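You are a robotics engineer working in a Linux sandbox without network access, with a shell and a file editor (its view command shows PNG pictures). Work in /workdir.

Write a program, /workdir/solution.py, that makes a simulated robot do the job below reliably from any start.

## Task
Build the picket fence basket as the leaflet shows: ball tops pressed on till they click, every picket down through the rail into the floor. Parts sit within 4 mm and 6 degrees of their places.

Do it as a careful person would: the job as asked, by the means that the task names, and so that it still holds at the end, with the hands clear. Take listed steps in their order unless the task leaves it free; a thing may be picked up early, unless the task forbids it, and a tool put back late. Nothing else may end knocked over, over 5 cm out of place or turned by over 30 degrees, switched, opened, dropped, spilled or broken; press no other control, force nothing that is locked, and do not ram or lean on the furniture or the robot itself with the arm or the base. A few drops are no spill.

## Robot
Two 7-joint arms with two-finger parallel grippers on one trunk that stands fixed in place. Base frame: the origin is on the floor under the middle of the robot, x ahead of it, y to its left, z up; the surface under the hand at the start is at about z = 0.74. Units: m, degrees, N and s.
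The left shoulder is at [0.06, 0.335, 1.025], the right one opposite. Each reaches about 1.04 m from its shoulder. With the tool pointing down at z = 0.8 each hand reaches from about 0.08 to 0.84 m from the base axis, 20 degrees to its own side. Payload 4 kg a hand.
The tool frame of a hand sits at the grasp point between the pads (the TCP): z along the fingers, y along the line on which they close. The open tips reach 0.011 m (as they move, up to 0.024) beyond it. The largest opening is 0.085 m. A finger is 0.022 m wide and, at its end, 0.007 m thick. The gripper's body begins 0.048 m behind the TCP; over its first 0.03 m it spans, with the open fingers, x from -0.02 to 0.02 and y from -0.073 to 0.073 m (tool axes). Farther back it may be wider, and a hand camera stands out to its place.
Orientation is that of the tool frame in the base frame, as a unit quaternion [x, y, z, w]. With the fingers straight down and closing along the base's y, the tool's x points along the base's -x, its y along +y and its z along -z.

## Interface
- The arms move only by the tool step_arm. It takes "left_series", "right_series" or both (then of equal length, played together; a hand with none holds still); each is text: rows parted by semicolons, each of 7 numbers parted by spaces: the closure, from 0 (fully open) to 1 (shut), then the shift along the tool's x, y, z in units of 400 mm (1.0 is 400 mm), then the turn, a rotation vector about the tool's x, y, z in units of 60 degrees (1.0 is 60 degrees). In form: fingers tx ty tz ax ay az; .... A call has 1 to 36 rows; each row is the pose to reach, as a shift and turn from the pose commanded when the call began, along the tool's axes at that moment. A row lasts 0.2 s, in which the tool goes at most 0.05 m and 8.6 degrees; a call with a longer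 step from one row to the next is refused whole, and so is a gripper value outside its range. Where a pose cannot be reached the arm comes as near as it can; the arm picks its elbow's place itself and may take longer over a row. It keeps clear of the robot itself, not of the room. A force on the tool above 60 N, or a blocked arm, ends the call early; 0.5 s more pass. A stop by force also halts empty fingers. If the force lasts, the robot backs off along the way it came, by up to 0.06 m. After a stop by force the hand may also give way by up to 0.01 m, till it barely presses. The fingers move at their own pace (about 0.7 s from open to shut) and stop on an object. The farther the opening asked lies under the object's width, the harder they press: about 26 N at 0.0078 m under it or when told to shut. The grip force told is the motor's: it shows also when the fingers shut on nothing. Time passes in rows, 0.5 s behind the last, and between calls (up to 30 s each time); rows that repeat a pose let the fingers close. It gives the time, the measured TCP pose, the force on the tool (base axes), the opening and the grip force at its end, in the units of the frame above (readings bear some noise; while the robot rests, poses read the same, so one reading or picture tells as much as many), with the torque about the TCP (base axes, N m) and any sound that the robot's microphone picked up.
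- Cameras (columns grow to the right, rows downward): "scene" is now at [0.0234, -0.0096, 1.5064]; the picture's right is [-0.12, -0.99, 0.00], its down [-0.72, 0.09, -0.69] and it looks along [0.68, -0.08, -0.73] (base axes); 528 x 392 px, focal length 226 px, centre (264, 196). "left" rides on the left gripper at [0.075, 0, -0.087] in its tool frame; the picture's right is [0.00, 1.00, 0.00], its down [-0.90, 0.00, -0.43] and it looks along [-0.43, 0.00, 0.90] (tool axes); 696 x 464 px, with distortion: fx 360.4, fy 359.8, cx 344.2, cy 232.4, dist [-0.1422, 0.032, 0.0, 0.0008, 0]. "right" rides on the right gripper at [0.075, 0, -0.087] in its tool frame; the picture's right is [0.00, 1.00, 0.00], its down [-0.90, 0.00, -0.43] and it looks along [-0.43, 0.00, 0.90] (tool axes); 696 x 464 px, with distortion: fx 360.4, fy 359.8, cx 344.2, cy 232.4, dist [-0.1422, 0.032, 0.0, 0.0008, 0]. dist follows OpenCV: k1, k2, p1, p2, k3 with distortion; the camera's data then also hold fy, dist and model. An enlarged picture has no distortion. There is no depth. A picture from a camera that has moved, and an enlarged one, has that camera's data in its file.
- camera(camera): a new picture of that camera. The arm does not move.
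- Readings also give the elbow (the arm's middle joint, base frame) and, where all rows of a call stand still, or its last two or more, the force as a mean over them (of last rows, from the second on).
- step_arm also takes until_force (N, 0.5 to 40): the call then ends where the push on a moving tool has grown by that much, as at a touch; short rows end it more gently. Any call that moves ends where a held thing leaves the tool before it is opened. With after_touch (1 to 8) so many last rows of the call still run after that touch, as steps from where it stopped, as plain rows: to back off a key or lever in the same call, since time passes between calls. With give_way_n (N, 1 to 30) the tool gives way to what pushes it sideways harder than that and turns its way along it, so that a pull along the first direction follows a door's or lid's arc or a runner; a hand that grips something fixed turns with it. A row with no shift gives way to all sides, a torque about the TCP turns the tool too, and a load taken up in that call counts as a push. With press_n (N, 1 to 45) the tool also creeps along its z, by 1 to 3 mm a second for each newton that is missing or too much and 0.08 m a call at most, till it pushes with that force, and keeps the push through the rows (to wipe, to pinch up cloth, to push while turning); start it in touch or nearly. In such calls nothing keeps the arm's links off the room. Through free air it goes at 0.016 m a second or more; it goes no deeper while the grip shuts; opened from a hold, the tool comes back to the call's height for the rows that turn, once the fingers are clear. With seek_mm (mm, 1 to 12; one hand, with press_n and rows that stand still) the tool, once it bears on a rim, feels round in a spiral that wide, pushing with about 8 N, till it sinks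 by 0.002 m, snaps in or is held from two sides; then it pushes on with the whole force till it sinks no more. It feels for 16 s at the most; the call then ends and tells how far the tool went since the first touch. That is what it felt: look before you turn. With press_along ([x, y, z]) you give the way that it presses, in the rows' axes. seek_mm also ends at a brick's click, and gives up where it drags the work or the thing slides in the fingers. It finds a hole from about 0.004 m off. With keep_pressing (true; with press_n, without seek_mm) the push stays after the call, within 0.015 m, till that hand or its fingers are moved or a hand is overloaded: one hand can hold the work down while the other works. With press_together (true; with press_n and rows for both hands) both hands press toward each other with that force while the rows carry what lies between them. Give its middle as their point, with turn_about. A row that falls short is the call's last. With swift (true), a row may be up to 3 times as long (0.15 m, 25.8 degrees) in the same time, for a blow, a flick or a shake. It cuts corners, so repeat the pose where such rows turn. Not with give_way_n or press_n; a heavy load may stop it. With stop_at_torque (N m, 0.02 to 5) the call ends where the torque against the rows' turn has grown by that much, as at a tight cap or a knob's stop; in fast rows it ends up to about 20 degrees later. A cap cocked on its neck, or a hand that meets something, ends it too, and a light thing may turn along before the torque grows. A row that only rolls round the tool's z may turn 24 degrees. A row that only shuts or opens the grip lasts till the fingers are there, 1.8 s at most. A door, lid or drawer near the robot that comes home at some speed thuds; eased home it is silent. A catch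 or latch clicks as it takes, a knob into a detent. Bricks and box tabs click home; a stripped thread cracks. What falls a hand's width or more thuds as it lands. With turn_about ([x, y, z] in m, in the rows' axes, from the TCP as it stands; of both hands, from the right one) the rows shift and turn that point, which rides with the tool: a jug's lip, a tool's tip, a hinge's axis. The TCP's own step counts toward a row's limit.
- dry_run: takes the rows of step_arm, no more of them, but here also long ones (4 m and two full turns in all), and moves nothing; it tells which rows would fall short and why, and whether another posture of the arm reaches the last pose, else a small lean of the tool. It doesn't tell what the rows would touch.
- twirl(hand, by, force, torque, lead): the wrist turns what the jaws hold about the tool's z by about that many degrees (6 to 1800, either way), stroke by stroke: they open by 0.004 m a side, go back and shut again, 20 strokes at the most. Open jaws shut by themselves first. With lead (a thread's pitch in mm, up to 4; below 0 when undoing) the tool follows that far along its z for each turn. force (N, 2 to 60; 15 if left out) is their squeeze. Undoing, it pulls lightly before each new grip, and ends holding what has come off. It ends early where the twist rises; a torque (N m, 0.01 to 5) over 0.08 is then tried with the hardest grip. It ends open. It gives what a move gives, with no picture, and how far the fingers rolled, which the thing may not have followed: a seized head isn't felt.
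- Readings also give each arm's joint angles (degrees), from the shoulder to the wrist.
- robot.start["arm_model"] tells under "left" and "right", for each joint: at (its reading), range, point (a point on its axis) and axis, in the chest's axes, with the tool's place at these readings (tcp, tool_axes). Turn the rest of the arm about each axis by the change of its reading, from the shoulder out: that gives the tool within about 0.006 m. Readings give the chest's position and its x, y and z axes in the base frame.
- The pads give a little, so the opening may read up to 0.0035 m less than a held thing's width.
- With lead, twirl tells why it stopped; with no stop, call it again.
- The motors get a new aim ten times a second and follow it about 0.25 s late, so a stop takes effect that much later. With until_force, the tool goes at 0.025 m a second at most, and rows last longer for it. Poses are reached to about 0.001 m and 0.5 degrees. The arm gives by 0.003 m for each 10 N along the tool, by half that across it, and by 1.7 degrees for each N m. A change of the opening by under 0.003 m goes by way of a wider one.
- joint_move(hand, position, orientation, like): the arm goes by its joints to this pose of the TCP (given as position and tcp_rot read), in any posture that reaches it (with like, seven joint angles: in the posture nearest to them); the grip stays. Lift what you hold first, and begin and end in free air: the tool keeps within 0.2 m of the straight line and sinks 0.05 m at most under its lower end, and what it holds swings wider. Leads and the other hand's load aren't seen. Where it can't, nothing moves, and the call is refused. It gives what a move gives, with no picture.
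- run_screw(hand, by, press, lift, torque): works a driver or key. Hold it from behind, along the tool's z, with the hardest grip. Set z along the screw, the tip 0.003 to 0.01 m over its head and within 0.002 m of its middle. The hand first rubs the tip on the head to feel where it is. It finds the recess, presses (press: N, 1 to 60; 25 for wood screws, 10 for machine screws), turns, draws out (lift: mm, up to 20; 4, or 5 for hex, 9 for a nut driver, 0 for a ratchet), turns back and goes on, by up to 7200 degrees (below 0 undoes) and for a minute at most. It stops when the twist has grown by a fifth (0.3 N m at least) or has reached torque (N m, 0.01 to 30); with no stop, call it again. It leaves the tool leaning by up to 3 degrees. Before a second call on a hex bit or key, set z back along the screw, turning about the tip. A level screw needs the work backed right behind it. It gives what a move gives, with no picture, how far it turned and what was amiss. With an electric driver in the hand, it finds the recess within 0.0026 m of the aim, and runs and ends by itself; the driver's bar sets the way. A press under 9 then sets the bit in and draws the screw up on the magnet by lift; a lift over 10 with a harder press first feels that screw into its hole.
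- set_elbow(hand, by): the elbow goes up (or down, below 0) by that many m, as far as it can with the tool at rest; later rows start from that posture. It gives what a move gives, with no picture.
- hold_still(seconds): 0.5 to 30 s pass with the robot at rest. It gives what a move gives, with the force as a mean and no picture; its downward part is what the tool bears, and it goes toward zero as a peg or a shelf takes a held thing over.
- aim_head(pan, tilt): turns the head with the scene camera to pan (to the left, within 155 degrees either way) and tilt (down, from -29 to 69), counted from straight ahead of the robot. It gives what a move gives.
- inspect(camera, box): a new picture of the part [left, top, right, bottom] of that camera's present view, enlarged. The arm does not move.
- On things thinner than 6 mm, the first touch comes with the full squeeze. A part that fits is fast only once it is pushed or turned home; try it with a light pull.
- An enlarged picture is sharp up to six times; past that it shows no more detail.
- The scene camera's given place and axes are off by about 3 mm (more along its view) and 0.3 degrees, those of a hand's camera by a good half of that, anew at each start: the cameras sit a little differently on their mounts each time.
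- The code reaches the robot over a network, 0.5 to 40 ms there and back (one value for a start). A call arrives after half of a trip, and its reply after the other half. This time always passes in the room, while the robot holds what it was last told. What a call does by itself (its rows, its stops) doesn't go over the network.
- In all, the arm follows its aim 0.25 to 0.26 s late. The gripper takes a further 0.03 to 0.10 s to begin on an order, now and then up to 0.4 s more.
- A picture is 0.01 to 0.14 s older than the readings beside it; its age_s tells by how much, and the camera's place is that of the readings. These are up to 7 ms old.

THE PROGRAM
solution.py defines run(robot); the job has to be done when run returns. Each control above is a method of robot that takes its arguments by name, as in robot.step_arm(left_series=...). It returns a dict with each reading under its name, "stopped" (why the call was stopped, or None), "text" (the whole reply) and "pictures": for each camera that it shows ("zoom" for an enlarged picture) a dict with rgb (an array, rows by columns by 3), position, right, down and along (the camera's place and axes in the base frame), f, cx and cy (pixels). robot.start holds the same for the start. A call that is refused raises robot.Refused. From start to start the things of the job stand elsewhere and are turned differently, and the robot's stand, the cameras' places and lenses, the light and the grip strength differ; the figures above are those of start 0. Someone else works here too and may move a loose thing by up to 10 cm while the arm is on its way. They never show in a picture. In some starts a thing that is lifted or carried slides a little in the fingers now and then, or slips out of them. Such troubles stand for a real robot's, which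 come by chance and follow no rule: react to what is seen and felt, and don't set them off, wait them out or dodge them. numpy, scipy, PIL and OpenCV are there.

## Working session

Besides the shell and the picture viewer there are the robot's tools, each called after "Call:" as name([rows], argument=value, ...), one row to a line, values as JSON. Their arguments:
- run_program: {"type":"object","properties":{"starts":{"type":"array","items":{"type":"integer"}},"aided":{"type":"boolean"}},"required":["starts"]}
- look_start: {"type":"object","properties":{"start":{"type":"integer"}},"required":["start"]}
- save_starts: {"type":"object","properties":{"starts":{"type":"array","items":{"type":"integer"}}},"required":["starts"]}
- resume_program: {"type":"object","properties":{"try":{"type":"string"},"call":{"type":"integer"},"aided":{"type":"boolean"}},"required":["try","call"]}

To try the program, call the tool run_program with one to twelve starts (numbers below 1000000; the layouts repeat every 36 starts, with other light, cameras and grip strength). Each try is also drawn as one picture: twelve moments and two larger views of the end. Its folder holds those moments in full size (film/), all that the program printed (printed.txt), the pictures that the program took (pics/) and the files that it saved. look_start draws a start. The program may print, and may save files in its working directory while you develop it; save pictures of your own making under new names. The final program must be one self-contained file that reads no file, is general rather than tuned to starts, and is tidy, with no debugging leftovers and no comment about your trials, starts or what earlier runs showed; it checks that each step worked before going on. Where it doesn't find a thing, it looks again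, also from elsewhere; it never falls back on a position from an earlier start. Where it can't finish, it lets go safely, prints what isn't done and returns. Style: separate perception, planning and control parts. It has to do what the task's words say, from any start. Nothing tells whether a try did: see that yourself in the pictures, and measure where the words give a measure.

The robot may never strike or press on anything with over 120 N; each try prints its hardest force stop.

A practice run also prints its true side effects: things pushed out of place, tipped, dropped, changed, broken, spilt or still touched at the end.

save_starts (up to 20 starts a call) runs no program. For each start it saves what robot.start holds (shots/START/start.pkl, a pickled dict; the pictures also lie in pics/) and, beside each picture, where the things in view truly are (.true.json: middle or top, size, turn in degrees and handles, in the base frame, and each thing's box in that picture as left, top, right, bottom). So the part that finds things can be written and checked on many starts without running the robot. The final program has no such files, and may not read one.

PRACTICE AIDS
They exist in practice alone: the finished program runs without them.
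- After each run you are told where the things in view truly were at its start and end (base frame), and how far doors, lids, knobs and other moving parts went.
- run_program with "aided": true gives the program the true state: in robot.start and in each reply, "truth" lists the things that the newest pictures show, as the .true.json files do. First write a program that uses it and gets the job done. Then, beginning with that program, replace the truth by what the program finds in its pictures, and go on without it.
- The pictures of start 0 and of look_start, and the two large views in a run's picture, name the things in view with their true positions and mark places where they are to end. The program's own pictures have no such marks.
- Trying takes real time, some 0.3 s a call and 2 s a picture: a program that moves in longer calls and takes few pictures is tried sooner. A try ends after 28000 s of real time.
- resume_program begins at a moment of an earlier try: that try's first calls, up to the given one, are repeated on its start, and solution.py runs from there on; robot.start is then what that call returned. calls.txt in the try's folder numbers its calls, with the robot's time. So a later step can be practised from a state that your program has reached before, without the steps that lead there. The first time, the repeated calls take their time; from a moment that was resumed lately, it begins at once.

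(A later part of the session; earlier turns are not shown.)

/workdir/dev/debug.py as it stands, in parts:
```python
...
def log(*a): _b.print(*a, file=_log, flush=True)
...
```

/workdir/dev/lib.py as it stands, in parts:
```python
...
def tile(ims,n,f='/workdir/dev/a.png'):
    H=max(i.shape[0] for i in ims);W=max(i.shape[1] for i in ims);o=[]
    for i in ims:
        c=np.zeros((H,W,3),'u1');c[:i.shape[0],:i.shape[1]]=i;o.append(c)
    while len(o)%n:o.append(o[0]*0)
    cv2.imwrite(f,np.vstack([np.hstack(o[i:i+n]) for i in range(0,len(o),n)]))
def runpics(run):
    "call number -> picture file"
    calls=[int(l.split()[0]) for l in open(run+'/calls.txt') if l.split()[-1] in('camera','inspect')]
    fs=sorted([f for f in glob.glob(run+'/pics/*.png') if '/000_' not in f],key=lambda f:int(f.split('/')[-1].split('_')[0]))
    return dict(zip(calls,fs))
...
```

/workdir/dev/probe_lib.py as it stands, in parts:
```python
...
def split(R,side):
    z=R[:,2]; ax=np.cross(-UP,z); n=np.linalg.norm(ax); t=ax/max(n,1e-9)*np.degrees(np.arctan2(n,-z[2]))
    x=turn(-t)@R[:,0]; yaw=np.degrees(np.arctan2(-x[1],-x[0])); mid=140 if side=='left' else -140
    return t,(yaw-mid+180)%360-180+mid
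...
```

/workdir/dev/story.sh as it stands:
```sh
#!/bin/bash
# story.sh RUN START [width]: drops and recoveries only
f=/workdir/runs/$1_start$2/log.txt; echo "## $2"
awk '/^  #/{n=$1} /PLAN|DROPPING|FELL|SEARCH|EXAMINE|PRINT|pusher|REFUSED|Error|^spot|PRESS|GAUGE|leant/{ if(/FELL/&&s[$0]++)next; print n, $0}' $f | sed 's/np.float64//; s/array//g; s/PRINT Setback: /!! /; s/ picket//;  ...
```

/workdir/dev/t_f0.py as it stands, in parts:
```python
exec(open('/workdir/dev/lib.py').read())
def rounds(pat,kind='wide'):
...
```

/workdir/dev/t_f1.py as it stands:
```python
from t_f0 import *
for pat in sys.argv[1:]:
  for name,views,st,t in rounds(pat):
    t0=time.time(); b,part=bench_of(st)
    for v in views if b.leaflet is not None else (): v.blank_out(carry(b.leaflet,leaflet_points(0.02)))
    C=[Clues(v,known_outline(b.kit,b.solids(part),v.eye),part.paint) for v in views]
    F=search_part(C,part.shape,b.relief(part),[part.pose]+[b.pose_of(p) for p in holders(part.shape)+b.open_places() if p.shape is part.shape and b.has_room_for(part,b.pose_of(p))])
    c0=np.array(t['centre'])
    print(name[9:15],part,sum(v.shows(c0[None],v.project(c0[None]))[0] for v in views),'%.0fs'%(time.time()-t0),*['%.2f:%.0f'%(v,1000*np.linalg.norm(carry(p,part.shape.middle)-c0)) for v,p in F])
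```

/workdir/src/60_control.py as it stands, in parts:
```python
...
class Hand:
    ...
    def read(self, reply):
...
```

```bash
cd /workdir; for s in 32 34 35 16; do dev/story.sh 017 $s 100 | grep -v "SEARCH\|PLAN.* [0-3]\.[0-9] \|share 0.[789]. paint 1.00" | grep -v "Not done: the \(rail\|white picket at\|pink picket at\)" | head -42; done;  dev/story.sh 017 33 100 | grep -v "SEARCH\|PLAN.* [0-3]\.[0-9] \|share 0.[789]. paint 1.00" | head -60
```

```text
## 32
#59 PLAN ball top 30.3 right -> [-145. 45.] step 0 tilt 0; 26.0+0.1 lean 0 0
#166 DROPPING ball top 9 11
#196 PLAN white 5.6 right -> [21. 88.] step 5 tilt 0; 1.4+3.6 lean 30 30
#211 PLAN white 4.8 right -> [-21. 88.] step 5 tilt 0; 0.8+2.7 lean 22 22
#255 DROPPING white 10 22
#267 FELL white [ 3.1 -229.3 -18. ] 90 169.0 [0.752, 0.757]
#277 EXAMINE white [ 3.3 -227.7 -17.3] tilt 89.9 slant 0.01 share 0.79 paint 0.98
#277 PLAN white 27.0 PUSH right [ -7.2 -139.8 0. ] with pink picket lean 0
#286 pusher early 0.4 True
#304 FELL white [ -0.4 -364.3 -18. ] 90 170.0 [0.752, 0.757]
#304 PLAN white 11.4 right -> [-120. 10.6] step 0 tilt 90; 1.3+1.0 lean 0 0
#324 FELL white [-155.5 -50.9 -18. ] 90 150.0 [0.752, 0.757]
#324 PLAN white 8.9 left HANDOVER -> [-140. -225.] step 0 tilt 0; 2.3+0.0 lean 0 0
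#366 PLAN pink 6.6 right -> [64. 43.] step 6 tilt 0; 2.4+3.9 lean 38 38
#421 DROPPING red heart 0 14
#436 FELL red heart [ 30.1 -226.2 75. ] 9 -90.0 [0.764, 0.93]
#445 EXAMINE red heart [ 30.4 -225.6 75.2] tilt 8.8 slant 0.00 share 0.72 paint 0.56
#479 EXAMINE red heart [ 30.4 -225.7 75.2] tilt 8.8 slant -0.00 share 0.71 paint 0.58
#525 EXAMINE red heart [ 30.5 -225.7 75.2] tilt 8.9 slant -0.00 share 0.69 paint 0.56
#551 EXAMINE red heart [ 30.6 -225.7 74.9] tilt 8.8 slant 0.00 share 0.74 paint 0.56
#594 EXAMINE red heart [ 32.2 -225.6 65.7] tilt 171.4 slant 0.00 share 0.48 paint 0.62
#622 PRINT Not done: the ball top at (-64, 88) mm from the floor's middle.
#622 PRINT Not done: the red heart at (-64, 0) mm from the floor's middle.
## 34
#44 PLAN ball top 14.6 right -> [-145. -85.] step 0 tilt 0; 6.1+5.4 lean 30 30
#140 DROPPING ball top 6 9
#188 DROPPING white 13 23
#200 FELL white [136.6 -59.4 -29.9] 90 180.0 [0.74, 0.745]
#208 EXAMINE white [-6.3 80.3 93.8] tilt 90.1 slant -0.99 share 0.52 paint 0.94
#224 EXAMINE white [-6.3 81.5 88.1] tilt 89.5 slant -1.00 share 0.43 paint 1.00
#233 EXAMINE white [11.7 81.4 87.9] tilt 89.9 slant -1.00 share 0.46 paint 1.00
#241 EXAMINE white [131.7 -59.5 -23.2] tilt 96.0 slant 0.02 share 0.38 paint 0.95
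#314 DROPPING pink 4 15
#326 FELL pink [ 48.8 -123.7 -7.9] 90 140.0 [0.752, 0.776]
#334 EXAMINE pink [ 48.8 -124.8 -8.6] tilt 90.2 slant 1.00 share 0.87 paint 0.95
#334 PLAN pink 27.2 PUSH right [59.7 5.6 0. ] with pink picket lean 0
#342 pusher early 0.8 True
#360 FELL pink [ 103.8 -114.6 -7.9] 90 -171.0 [0.752, 0.776]
#360 EXAMINE pink [ 104.8 -117. -8.6] tilt 90.7 slant 1.00 share 0.36 paint 0.93
#377 PLAN pink 10.7 left HANDOVER -> [-140. -225.] step 0 tilt 0; 3.7+0.0 lean 15 0
#442 DROPPING pink 7 18
#455 FELL pink [ -43.7 -275.1 7.1] 87 -90.0 [0.773, 0.785]
#465 PLAN pink 11.9 right -> [-120. 10.6] step 0 tilt 90; 2.2+1.0 lean 3 0
#485 FELL pink [-155.5 -50.4 -17.9] 90 -30.0 [0.752, 0.757]
#485 PLAN pink 9.0 left HANDOVER -> [-140. -170.] step 0 tilt 0; 2.3+0.0 lean 0 0
#559 PRINT Not done: the ball top at (-64, 88) mm from the floor's middle.
#559 PRINT Not done: the white at (-21, -88) mm from the floor's middle.
## 35
#46 PLAN ball top 21.1 right -> [-145. 85.] step 0 tilt 0; 15.5+2.5 lean 0 0
#48 !! the ball top is no longer where it was.
#55 PLAN ball top 21.1 right -> [-145. 85.] step 0 tilt 0; 15.5+2.5 lean 0 0
#57 !! the ball top is no longer where it was.
#64 PLAN ball top 21.1 right -> [-145. 85.] step 0 tilt 0; 15.5+2.5 lean 0 0
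#66 !! the ball top is no longer where it was.
#74 PLAN ball top 21.1 right -> [-145. 85.] step 0 tilt 0; 15.5+2.5 lean 0 0
#76 !! the ball top is no longer where it was.
#83 PLAN ball top 21.1 right -> [-145. 85.] step 0 tilt 0; 15.5+2.5 lean 0 0
#85 !! the ball top is no longer where it was.
#93 PLAN ball top 21.1 right -> [-145. 85.] step 0 tilt 0; 15.5+2.5 lean 0 0
#95 !! the ball top is no longer where it was.
#102 PLAN ball top 21.1 right -> [-145. 85.] step 0 tilt 0; 15.5+2.5 lean 0 0
#104 !! the ball top is no longer where it was.
#112 PLAN ball top 21.1 right -> [-145. 85.] step 0 tilt 0; 15.5+2.5 lean 0 0
#114 !! the ball top is no longer where it was.
#121 PLAN ball top 21.1 right -> [-145. 85.] step 0 tilt 0; 15.5+2.5 lean 0 0
#123 !! the ball top is no longer where it was.
#131 PLAN ball top 21.1 right -> [-145. 85.] step 0 tilt 0; 15.5+2.5 lean 0 0
#133 !! the ball top is no longer where it was.
#140 PLAN ball top 21.1 right -> [-145. 85.] step 0 tilt 0; 15.5+2.5 lean 0 0
#142 !! the ball top is no longer where it was.
#150 PLAN ball top 21.1 right -> [-145. 85.] step 0 tilt 0; 15.5+2.5 lean 0 0
#152 !! the ball top is no longer where it was.
#267 DROPPING white 3 23
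#280 FELL white [ -46.7 -347.9 1.8] 107 90.0 [0.742, 0.807]
#327 PLAN white 8.4 right HANDOVER -> [-21. -88.] step 5 tilt 0; 2.3+1.6 lean 3 15
#367 DROPPING pink 9 14
#379 FELL pink [125.4 -34.8 -11.2] 106 -80.0 [0.739, 0.783]
#388 EXAMINE pink [124.4 -35.4 -10.5] tilt 105.7 slant -0.05 share 0.88 paint 0.98
#388 PLAN pink 17.9 left HANDOVER -> [-140. -170.] step 0 tilt 0; 9.6+0.0 lean 1 0 way [ 21.2 -21.2 
#451 DROPPING red heart 5 14
#463 FELL red heart [ -72.8 -161. 6.8] 90 -85.0 [0.775, 0.782]
#471 EXAMINE red heart [ -72.9 -161.4 5.7] tilt 89.3 slant -0.01 share 0.69 paint 0.98
#471 PLAN red heart 12.4 right -> [-113. -22.7] step 0 tilt 90; 1.6+1.4 lean 14 15
#490 FELL red heart [-154.1 49.5 -17.2] 90 -151.0 [0.751, 0.758]
#490 EXAMINE red heart [-154.1 49.5 -17.8] tilt 89.4 slant -0.00 share 0.73 paint 0.92
#490 PLAN red heart 9.5 left HANDOVER -> [-140. -170.] step 0 tilt 0; 2.1+0.4 lean 0 15
#523 PRINT Not done: the ball top at (-64, 88) mm from the floor's middle.
## 16
#44 PLAN ball top 5.0 left -> [-145. -45.] step 0 tilt 0; 0.7+0.4 lean 15 15
#61 DROPPING post 2 14
#74 FELL post [-105.7 112.2 -11. ] 90 -171.0 [0.749, 0.773]
#82 PLAN post 25.5 PUSH left [ 1. -50. 0.] with None lean 0
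#85 pusher early -0.1 True
#97 FELL post [-116.7 87.2 -11. ] 90 -178.0 [0.748, 0.773]
#97 EXAMINE post [-103.8 63. -11.5] tilt 88.6 slant 0.00 share 0.16 paint 0.32
#115 PLAN post 20.1 left HANDOVER -> [-64. 88.] step 2 tilt 0; 12.4+4.1 lean 21 8 way [10.6 10.6 3. 
#119 !! the hand met something on its way.
#123 PLAN post 21.0 right HANDOVER -> [64. 88.] step 2 tilt 0; 13.4+4.1 lean 21 8 way [10.6 10.6 3. 
#126 !! the hand met something on its way.
#130 PLAN post 21.2 right HANDOVER -> [-64. 88.] step 2 tilt 0; 12.1+4.8 lean 15 22 way [10.6 10.6 3
#133 !! the hand met something on its way.
#137 PLAN post 21.8 left HANDOVER -> [ 64. -88.] step 2 tilt 0; 13.5+4.8 lean 33 22 way [10.6 10.6 3
#140 !! the hand met something on its way.
#144 PLAN post 22.1 left HANDOVER -> [-64. 88.] step 2 tilt 0; 12.1+4.8 lean 15 22 way [10.6 10.6 3.
#147 !! the hand met something on its way.
#151 PLAN post 25.0 right -> [-126. 100.2] step 0 tilt 90; 12.4+4.4 lean 21 15 way [10.6 10.6 3. ]
#154 !! the hand met something on its way.
#158 PLAN post 28.4 right HANDOVER -> [64. 88.] step 2 tilt 0; 19.8+4.4 lean 15 15 way [10.6 10.6 3.
#161 !! the hand met something on its way.
#165 PLAN post 29.5 left HANDOVER -> [64. 88.] step 2 tilt 0; 21.3+4.4 lean 15 15 way [10.6 10.6 3. 
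#168 !! the hand met something on its way.
#172 PLAN post 31.9 left -> [-184. 100.2] step 0 tilt 90; 20.1+4.0 lean 15 0 way [10.6 10.6 3. ]
#175 !! the hand met something on its way.
#179 PLAN post 31.9 left -> [ 64. -88.] step 2 tilt 0; 22.5+7.5 lean 45 45 way [10.6 10.6 3. ]
#182 !! the hand met something on its way.
#219 PRINT Not done: the post at (-64, 88) mm from the floor's middle.
#219 PRINT Not done: the ball top at (64, -88) mm from the floor's middle.
#219 PRINT Not done: the ball top at (64, 88) mm from the floor's middle.
#219 PRINT Not done: the ball top at (-64, -88) mm from the floor's middle.
#219 PRINT Not done: the ball top at (-64, 88) mm from the floor's middle.
#219 PRINT Not done: the white at (21, 88) mm from the floor's middle.
#219 PRINT Not done: the white at (-21, 88) mm from the floor's middle.
#219 PRINT Not done: the white at (64, 0) mm from the floor's middle.
#219 PRINT Not done: the white at (21, -88) mm from the floor's middle.
#219 PRINT Not done: the white at (-21, -88) mm from the floor's middle.
#219 PRINT Not done: the pink at (64, 43) mm from the floor's middle.
#219 PRINT Not done: the pink at (64, -43) mm from the floor's middle.
#219 PRINT Not done: the pink at (-64, 43) mm from the floor's middle.
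#219 PRINT Not done: the pink at (-64, -43) mm from the floor's middle.
## 33
#51 pusher early -0.1 True
#65 PLAN ball top 6.8 right -> [-145. 0.] step 0 tilt 0; 2.5+1.3 lean 22 22
#93 DROPPING post 3 15
#105 FELL post [-69.4 323.6 6. ] 68 -88.0 [0.747, 0.81]
#114 PLAN post 8.2 left -> [64. 88.] step 2 tilt 0; 2.1+4.9 lean 23 45
#150 DROPPING rail 11 13
#162 FELL rail [ 0. -1.9 86. ] 0 -93.0 [0.854, 0.862]
#276 !! the hand met something on its way.
#279 PLAN ball top 10.5 right -> [-64. 88.] step 4 tilt 0; 6.6+2.9 lean 8 8
#292 !! the hand met something on its way.
#297 !! the hand met something on its way.
#302 !! the hand met something on its way.
#307 !! the hand met something on its way.
#406 !! the hand met something on its way.
#434 GAUGE 0.5
#502 GAUGE -0.1
#503 !! the white doesn't go in.
#538 DROPPING white 0 17
#551 FELL white [-109.4 -219.7 6. ] 90 -86.0 [0.776, 0.781]
#561 EXAMINE white [-108.6 -219.3 5.7] tilt 90.4 slant 0.00 share 0.73 paint 0.90
#561 PLAN white 14.0 right HANDOVER -> [64. 0.] step 5 tilt 0; 8.3+1.2 lean 0 0 way [-10.6 10.6 3. ]
#563 !! the hand met something on its way.
#567 PLAN white 15.0 right HANDOVER -> [64. 0.] step 5 tilt 0; 9.3+1.2 lean 0 0 way [-10.6 10.6 3. ]
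#569 !! the hand met something on its way.
#572 PLAN white 17.0 right HANDOVER -> [64. 0.] step 5 tilt 0; 11.3+1.2 lean 0 0 way [-10.6 10.6 3. 
#574 !! the hand met something on its way.
#579 !! the hand met something on its way.
#584 !! the hand met something on its way.
#589 !! the hand met something on its way.
#594 !! the hand met something on its way.
#597 PLAN white 4.1 right -> [64. 0.] step 5 tilt 0; 0.4+2.4 lean 15 15
#599 !! the hand met something on its way.
#602 PLAN white 4.1 right -> [64. 0.] step 5 tilt 0; 0.4+2.5 lean 8 8
#604 !! the hand met something on its way.
#607 PLAN white 4.3 right -> [64. 0.] step 5 tilt 0; 1.0+2.0 lean 22 22
#609 !! the hand met something on its way.
#612 PLAN white 4.4 right -> [64. 0.] step 5 tilt 0; 0.7+2.4 lean 15 15
#614 !! the hand met something on its way.
#617 PLAN white 4.4 right -> [64. 0.] step 5 tilt 0; 1.1+2.0 lean 22 22
#619 !! the hand met something on its way.
#622 PLAN white 4.8 right -> [64. 0.] step 5 tilt 0; 0.9+2.5 lean 22 22
#624 !! the hand met something on its way.
#627 PLAN white 4.9 right -> [64. 0.] step 5 tilt 0; 1.1+2.5 lean 22 22
#629 !! the hand met something on its way.
#632 PLAN white 5.8 right -> [64. 0.] step 5 tilt 0; 1.9+2.6 lean 30 30
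#635 !! the hand met something on its way.
#638 PLAN white 5.8 right -> [64. 0.] step 5 tilt 0; 1.7+2.8 lean 30 30
#729 GAUGE 0.3
#730 !! the white doesn't go in.
#738 PLAN white 4.6 right -> [64. 0.] step 5 tilt 0; 1.4+2.8 lean 30 30
#763 GAUGE 0.1
#824 PLAN white 5.6 right -> [ 21. -88.] step 5 tilt 0; 1.4+2.7 lean 30 30
#826 !! the hand met something on its way.
#829 PLAN white 7.4 right -> [ 21. -88.] step 5 tilt 0; 2.5+3.5 lean 38 38
#832 !! the hand met something on its way.
#835 PLAN white 8.3 right -> [ 21. -88.] step 5 tilt 0; 2.7+2.6 lean 30 30
#837 !! the hand met something on its way.
#840 PLAN white 9.8 right -> [ 21. -88.] step 5 tilt 0; 4.0+4.0 lean 0 0
#843 !! the hand met something on its way.
```

```bash
cd /workdir; cat > dev/calls.sh <<'EOF'
#!/bin/bash
# calls.sh RUN START FROM TO
awk -v a=$3 -v b=$4 '/^  #/{n=substr($1,2)+0} n>=a&&n<=b' /workdir/runs/$1_start$2/log.txt | sed -E "s/ [0-9]+s\/[0-9]+s//; s/ T \[[^]]*\]//; s/ q \[[^]]*\]//; s/\{'until_force': ([0-9]+)\}/u\1/; s/ +/ /g; s/\((right|left) hand\)//; s/fence //; s/ base \[[^]]*\]//" | cut -c1-${5:-130}
EOF
chmod +x dev/calls.sh; dev/calls.sh 017 16 116 120; echo; dev/calls.sh 017 33 562 563; echo;  grep "^TRAY" runs/017_start33/log.txt | head -14 | tr '\n' ' '; echo; dev/calls.sh 017 33 273 279;  dev/calls.sh 017 33 288 293
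```

```text
 #116 l s23 [373. 144. 871.4] F [-0.4, 0.2, 0.0] w23.7 
 #117 l s10 [387.7 124.1 830.1] F [-0.7, -0.7, -0.7] w23.7 
 #118 l s7 [386.3 124. 797.9] F [-0.3, -0.3, -0.8] w23.7 u5 
 #119 l s5 [387.2 123.7 798. ] F [0.0, -0.3, 0.0] w23.7 u5 stopped in row 3 : TOUCH
PRINT Setback: the hand met something on its way.
 #120 l s3 [387.2 123.7 797.9] F [-0.6, 0.0, 1.6] w23.7 u5 stopped in row 2 : TOUCH

 #562 r s20 [ 369.7 -178. 936.5] F [-0.5, -0.5, -0.2] w38.5 
 #563 r s26 [ 369.9 -178. 865. ] F [0.3, -0.3, 1.6] w38.6 u5 stopped in row 17 : TOUCH
PRINT Setback: the hand met something on its way.

TRAY [-0.  0.  0.] -0.03 0.92 TRAY [ 0.3 -0.1  0. ] 0.08 0.91 TRAY [-4.4 -4.5  0. ] -3.87 0.62 TRAY [-1.5 -1.3  0. ] 1.88 0.85 TRAY [ 0. -0.  0.] -0.02 0.91 TRAY [-0.  -0.1  0. ] -0.02 0.91 TRAY [-0.  -0.1  0. ] -0.02 0.91 TRAY [-0.  -0.1  0. ] -0.02 0.91 TRAY [-0.  -0.1  0. ] -0.02 0.91 TRAY [-1.9 -0.5  0. ] -0.94 0.90 TRAY [-0.  0.  0.] -0.00 0.95 TRAY [-3.5 -1.3  0. ] -0.49 0.88 TRAY [0. 0. 0.] 0.01 0.94 TRAY [0.1 0.  0. ] 0.01 0.95 
 #273 r s9 [ 494.2 -328.1 932.8] F [0.9, 0.1, 0.9] w36.8 
 #274 inspect {'camera': 'right', 'box': [269, 156, 412, 251]}
again ball top (array([-0.1, -0.1, 0. ]), np.float64(0.0))
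 #275 r s27 [ 492.7 -327.5 797.4] F [-0.4, 0.4, 0.4] w36.8 u5 
 #276 r s5 [ 494.2 -327.5 791. ] F [0.9, -0.4, 2.3] w36.8 u5 stopped in row 5 : TOUCH
PRINT Setback: the hand met something on its way.
 #277 r s11 [ 494.1 -328. 840.2] F [-0.6, 0.0, 0.1] w36.8 u15 
 #278 r s13 [ 459.1 -452.1 1079.3] F [0.0, 0.2, 0.2] w36.8 
 #279 inspect {'camera': 'scene', 'box': [212, 170, 300, 235]}
TRAY [ 0. -0. 0.] -0.02 0.91
PLAN ball top 10.5 right -> [-64. 88.] step 4 tilt 0; 6.6+2.9 lean 8 8 g [-0.7 0. -5. ] way 0
 #288 r s11 [431. 112.5 898.6] F [0.6, 0.1, 0.9] w22.8 u6 heard: snap | stopped in row 11 : TOUCH
PECK [0. 0. 0.] short 0.0
PUT ball top 4 0.0 0.0 1
 #289 r s1 [430.4 112.5 898.4] F [-0.8, 0.8, 0.1] w36.5 
 #290 r s4 [429.8 111.3 938.1] F [1.0, 0.1, 0.0] w36.5 
PLAN white picket 2.4 right -> [21. 88.] step 5 tilt 0; 0.1+1.3 lean 8 8 g [ -0. -1.6 111.9] way 0
 #291 r s12 [ 348.3 -197.7 936.5] F [0.2, -0.3, -0.7] w22.7 
 #292 r s8 [ 348.5 -197.2 915.5] F [0.1, 0.1, 0.7] w22.7 u5 stopped in row 6 : TOUCH
PRINT Setback: the hand met something on its way.
 #293 r s5 [ 347.5 -197.3 937.3] F [-0.8, 0.7, -0.7] w22.7 u15 
```

```bash
cd /workdir; dev/calls.sh 017 35 47 48; grep "^spot" runs/017_start35/log.txt | head -5 | cut -c1-140; echo; dev/calls.sh 017 28 176 186 | grep -v "TRUE\| [lr] s"; grep "^spot" runs/017_start28/log.txt | head -4 | cut -c1-140; dev/calls.sh 017 28 280 294 | grep "PLAN\|again\|s1 "; cd dev; cat > pics.py <<'EOF'
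import sys; a=sys.argv[1:]
exec(open('/workdir/dev/lib.py').read())
ims=[]
for s in a[1:]:
    run,ns=s.split(':'); R=runpics('/workdir/runs/'+run)
    for n in ns.split(','):
        lo,hi=(map(int,n.split('-')) if '-' in n else (int(n),int(n)))
        for k in [k for k in R if lo<=k<=hi]:
            im=cv2.resize(cv2.imread(R[k]),(1600//int(a[0]),1066//int(a[0])),interpolation=cv2.INTER_AREA); cv2.putText(im,run[9:]+':%d'%k,(4,16),0,.55,(0,255,0),2); ims.append(im)
tile(ims,int(a[0]))
EOF
python pics.py 4 017_start35:48,52-55 017_start28:177-186 017_start25:218-224
```

```text
 #47 r s17 [ 320.8 -220.9 858.6] F [0.9, -0.6, -0.7] w36.3 
 #48 inspect {'camera': 'right', 'box': [246, 151, 444, 283]}
again ball top None
PRINT Setback: the ball top is no longer where it was.
spot [312.7 395.3 764.2] 0.9007160632152068 (array([-189.9,  313.8,   -1. ]), np.float64(0.0))
spot [327.5  62.4 764.2] 0.7679662400402061 (array([-175.3,  -18.2,   -1. ]), np.float64(0.0))
spot [281.7 -73.8 764.2] 0.8672346642988848 (array([-217.9, -155.2,  -13. ]), np.float64(0.0))
spot [ 322.3 -221.6  764.2] 0.8077441981294983 (array([-178.6, -301.1,   -1. ]), np.float64(0.0))

PECK [0. 0. 0.] short 0.0
PUT post 2 0.0 0.0 0
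 #181 inspect {'camera': 'left', 'box': [275, 101, 410, 191]}
 #183 inspect {'camera': 'scene', 'box': [212, 134, 447, 308]}
 #184 inspect {'camera': 'scene', 'box': [16, 133, 254, 310]}
 #186 inspect {'camera': 'left', 'box': [273, 102, 408, 193]}
spot [558.8 164.1 783.7] 0.24050532407948444 None
spot [307.4 116.7 763.7] 0.851015600093737 (array([-194.4,   36.4,   -1. ]), np.float64(0.0))
spot [311.7 -21.8 763.7] 0.8427375160844749 (array([-190.3, -102. ,   -1. ]), np.float64(0.0))
spot [692.9 -81.  763.7] 1.1092713051408594 (array([ 199.4, -163.4,  -20. ]), np.float64(81.6))
spot [ 304.6 -255.8  763.7] 0.9176378062757395 (array([-196.4, -336.1,   -1. ]), np.float64(0.0))
PLAN ball top 4.9 right -> [64. 88.] step 4 tilt 0; 0.7+2.5 lean 15 15 g [ 3.1 0. -11.6] way 0
again ball top (array([ 0. , -0.1, 0. ]), np.float64(0.0))
 #286 r s1 [ 307.7 -255.4 782.4] F [0.1, -0.6, 0.6] w0.0 
 #287 r s1 [ 307.7 -255.4 782.4] F [0.2, -0.2, -0.2] w36.0 
PLAN ball top 3.9 right -> [64. 88.] step 4 tilt 0; 1.6+1.8 lean 23 23 g [ 3.4 0. -8.3] way 0
```

View /workdir/dev/a.png

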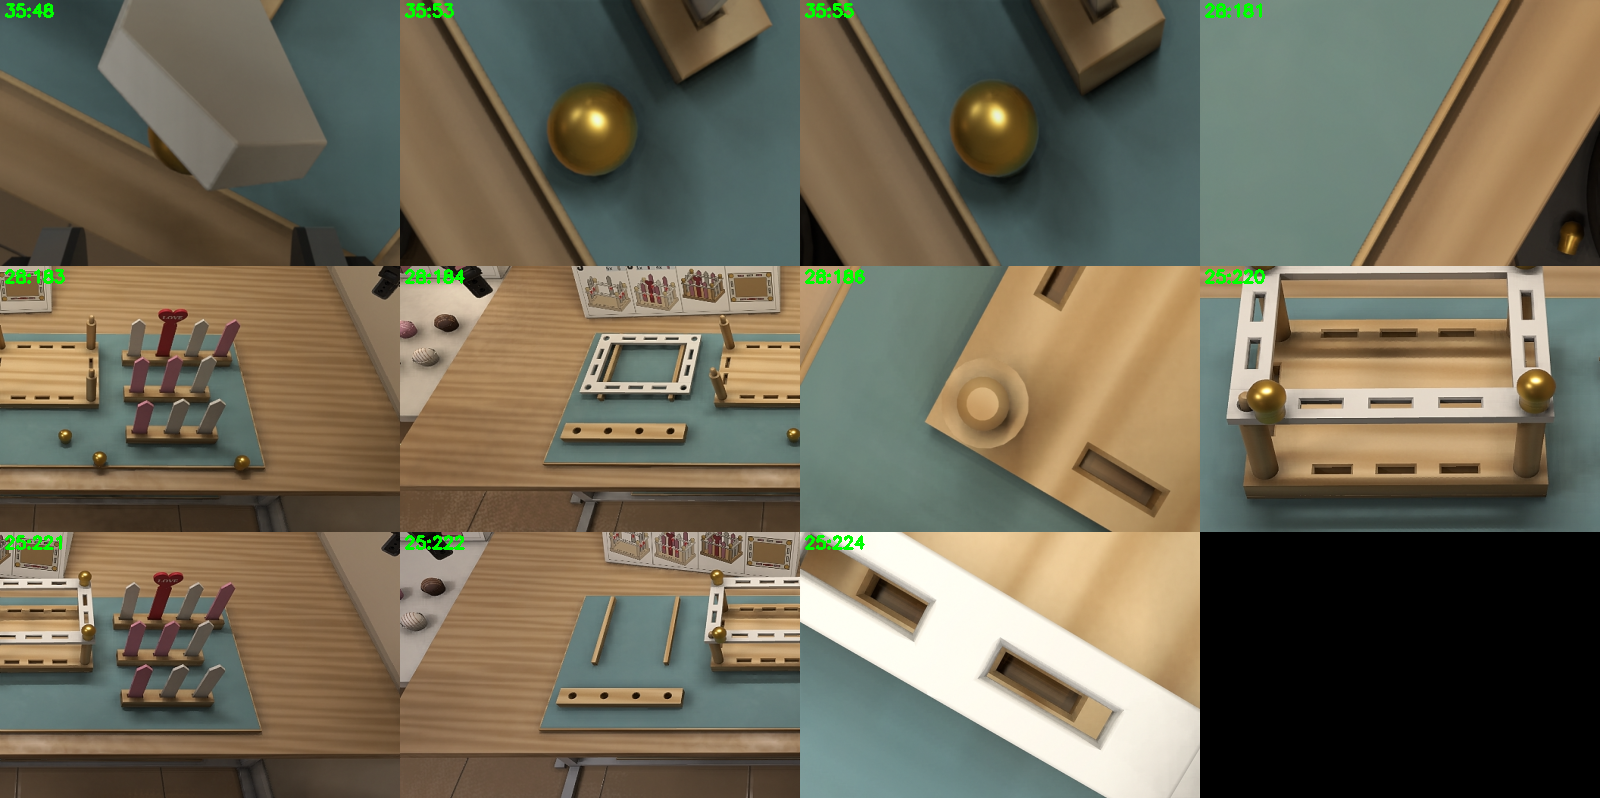

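```bash
cd /workdir; dev/calls.sh 017 32 166 168 110 | grep -v "^PLAN"; dev/calls.sh 017 34 140 142 110; dev/calls.sh 017 25 300 312 100 | grep "TRUE\|pusher\|PECK" | head -12;  dev/calls.sh 017 25 326 333 100; cd dev; python t_f1.py '017_start34/2*' | head -8; python pics.py 4 017_start32:438-445 017_start34:193-200
```

```text
 #166 l s3 [385.3 293.3 801. ] F [0.3, 0.1, -0.1] w22.9 
 TRUE ball top [-1.2 0.3 0.9] tilt 1 yaw -101.0 model 0.1 179.9
DROPPING ball top 9 11
 #167 l s11 [538.2 167.3 934.1] F [0.2, 0.1, 0.1] w27.7 heard: thud
 #168 l s5 [536.9 164.9 977.6] F [-0.1, -0.6, 0.4] w0.0 heard: thud, thud, thud
PRINT Setback: the ball top slipped out of the fingers.
 #140 l s3 [303.6 -55.7 812.9] F [0.0, -0.2, 0.2] w23.3 
DROPPING ball top 6 9
 #141 l s8 [384.7 -58.3 933.7] F [-0.4, 1.0, -0.2] w26.6 heard: thud
 #142 l s5 [388.3 -58.4 977.7] F [0.1, 0.3, -0.1] w0.0 heard: thud
PRINT Setback: the ball top slipped out of the fingers.
 TRUE picket [-0.2 2.2 25.5] tilt 1 yaw -91.0 model 0.1 0.6
 TRUE picket [-0.3 0.3 25.8] tilt 0 yaw -3.0 model 0.2 88.2
 TRUE picket [ 0.4 0.1 25.5] tilt 0 yaw -3.0 model 0.2 88.1
 TRUE picket [ 0.3 0.3 25.3] tilt 0 yaw -3.0 model 0.1 88.1
pusher early 25.5 True
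 TRUE picket [-0.2 0.5 25.6] tilt 1 yaw -90.0 model 0.3 0.6
 TRUE picket [-0.2 0.7 25.6] tilt 1 yaw -90.0 model 0.3 0.6
 TRUE picket [ 0.3 1.3 25.4] tilt 1 yaw -90.0 model 0.1 0.6
PECK [0. 0. 0.] short 25.4
 TRUE picket [ 0.1 1.3 25.5] tilt 1 yaw -90.0 model 0.3 0.6
 TRUE picket [-0.8 1.3 25.8] tilt 1 yaw -90.0 model 0.3 0.6
 TRUE picket [ 0.3 1.6 25.2] tilt 2 yaw -90.0 model 0.3 0.6
 #326 r s2 [ 542.9 -305.5 936.2] F [-0.4, -0.5, -0.9] w4.8 
 TRUE picket [ 0.2 1.1 25.5] tilt 1 yaw -90.0 model 0.2 0.7
SLIDE picket [ 0.2 1.1 25.5] [ -1.1 -0.3 -25.5] 1
 #327 r s1 [ 549.2 -306.1 935.7] F [0.3, 0.1, 2.4] w4.8 
 TRUE picket [-0.1 2.2 25. ] tilt 2 yaw -90.0 model 0.2 0.6
SLIDE picket [-0.1 2.2 25. ] [ -2.2 0.2 -25. ] 2
 #328 r s18 [ 549.5 -306. 935.7] F [-0.6, 0.5, 0.0] w5.5 u3 stopped in row 3 : TOUCH
 TRUE picket [-0.3 2.5 25. ] tilt 2 yaw -90.0 model 0.0 0.6
SLIDE picket [-0.3 2.5 25. ] [ -2.5 0.3 -25. ] 2
GAUGE 26.0
 #329 r s1 [ 549.4 -305.7 944.4] F [-0.1, 0.3, 1.3] w5.5 
 TRUE picket [ 0. 2.6 -1.3] tilt 2 yaw -90.0 model 0.2 0.6
 #330 r s2 [ 542.6 -305.9 944.7] F [-0.6, 0.2, 0.1] w4.8 u6 
 TRUE picket [-0.2 2.6 -1. ] tilt 2 yaw -90.0 model 0.0 0.6
 #331 r s1 [ 543. -305.8 940.3] F [0.3, 1.1, -1.0] w4.8 u6 
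 TRUE picket [ 0. 3.1 -0.4] tilt 2 yaw -90.0 model 0.1 0.6
 #332 r s17 [ 543.7 -304.9 935.8] F [0.2, -0.5, 0.1] w5.1 u6 stopped in row 7 : TOUCH
 TRUE picket [ 0.1 2.7 -0.9] tilt 3 yaw -90.0 model 0.2 0.6
PECK [0. 0. 0.] short 23.1
 #333 r s1 [ 543.2 -306.3 940. ] F [-0.4, -0.2, -0.7] w5.1 
 TRUE picket [ 0.4 3.5 -0.7] tilt 3 yaw -90.0 model 0.2 0.6
34/200 white picket 0 6s 0.35:156 0.23:250 0.23:234 0.23:233 0.23:244 0.20:249 -0.13:140
34/216 white picket 0 5s 0.26:236 0.26:235 0.25:233 0.25:226 0.25:238 0.24:10 0.21:219
34/250 white picket 2 6s 0.47:0 0.46:0 0.45:1 0.42:1 0.30:151 0.29:234 0.20:151
```

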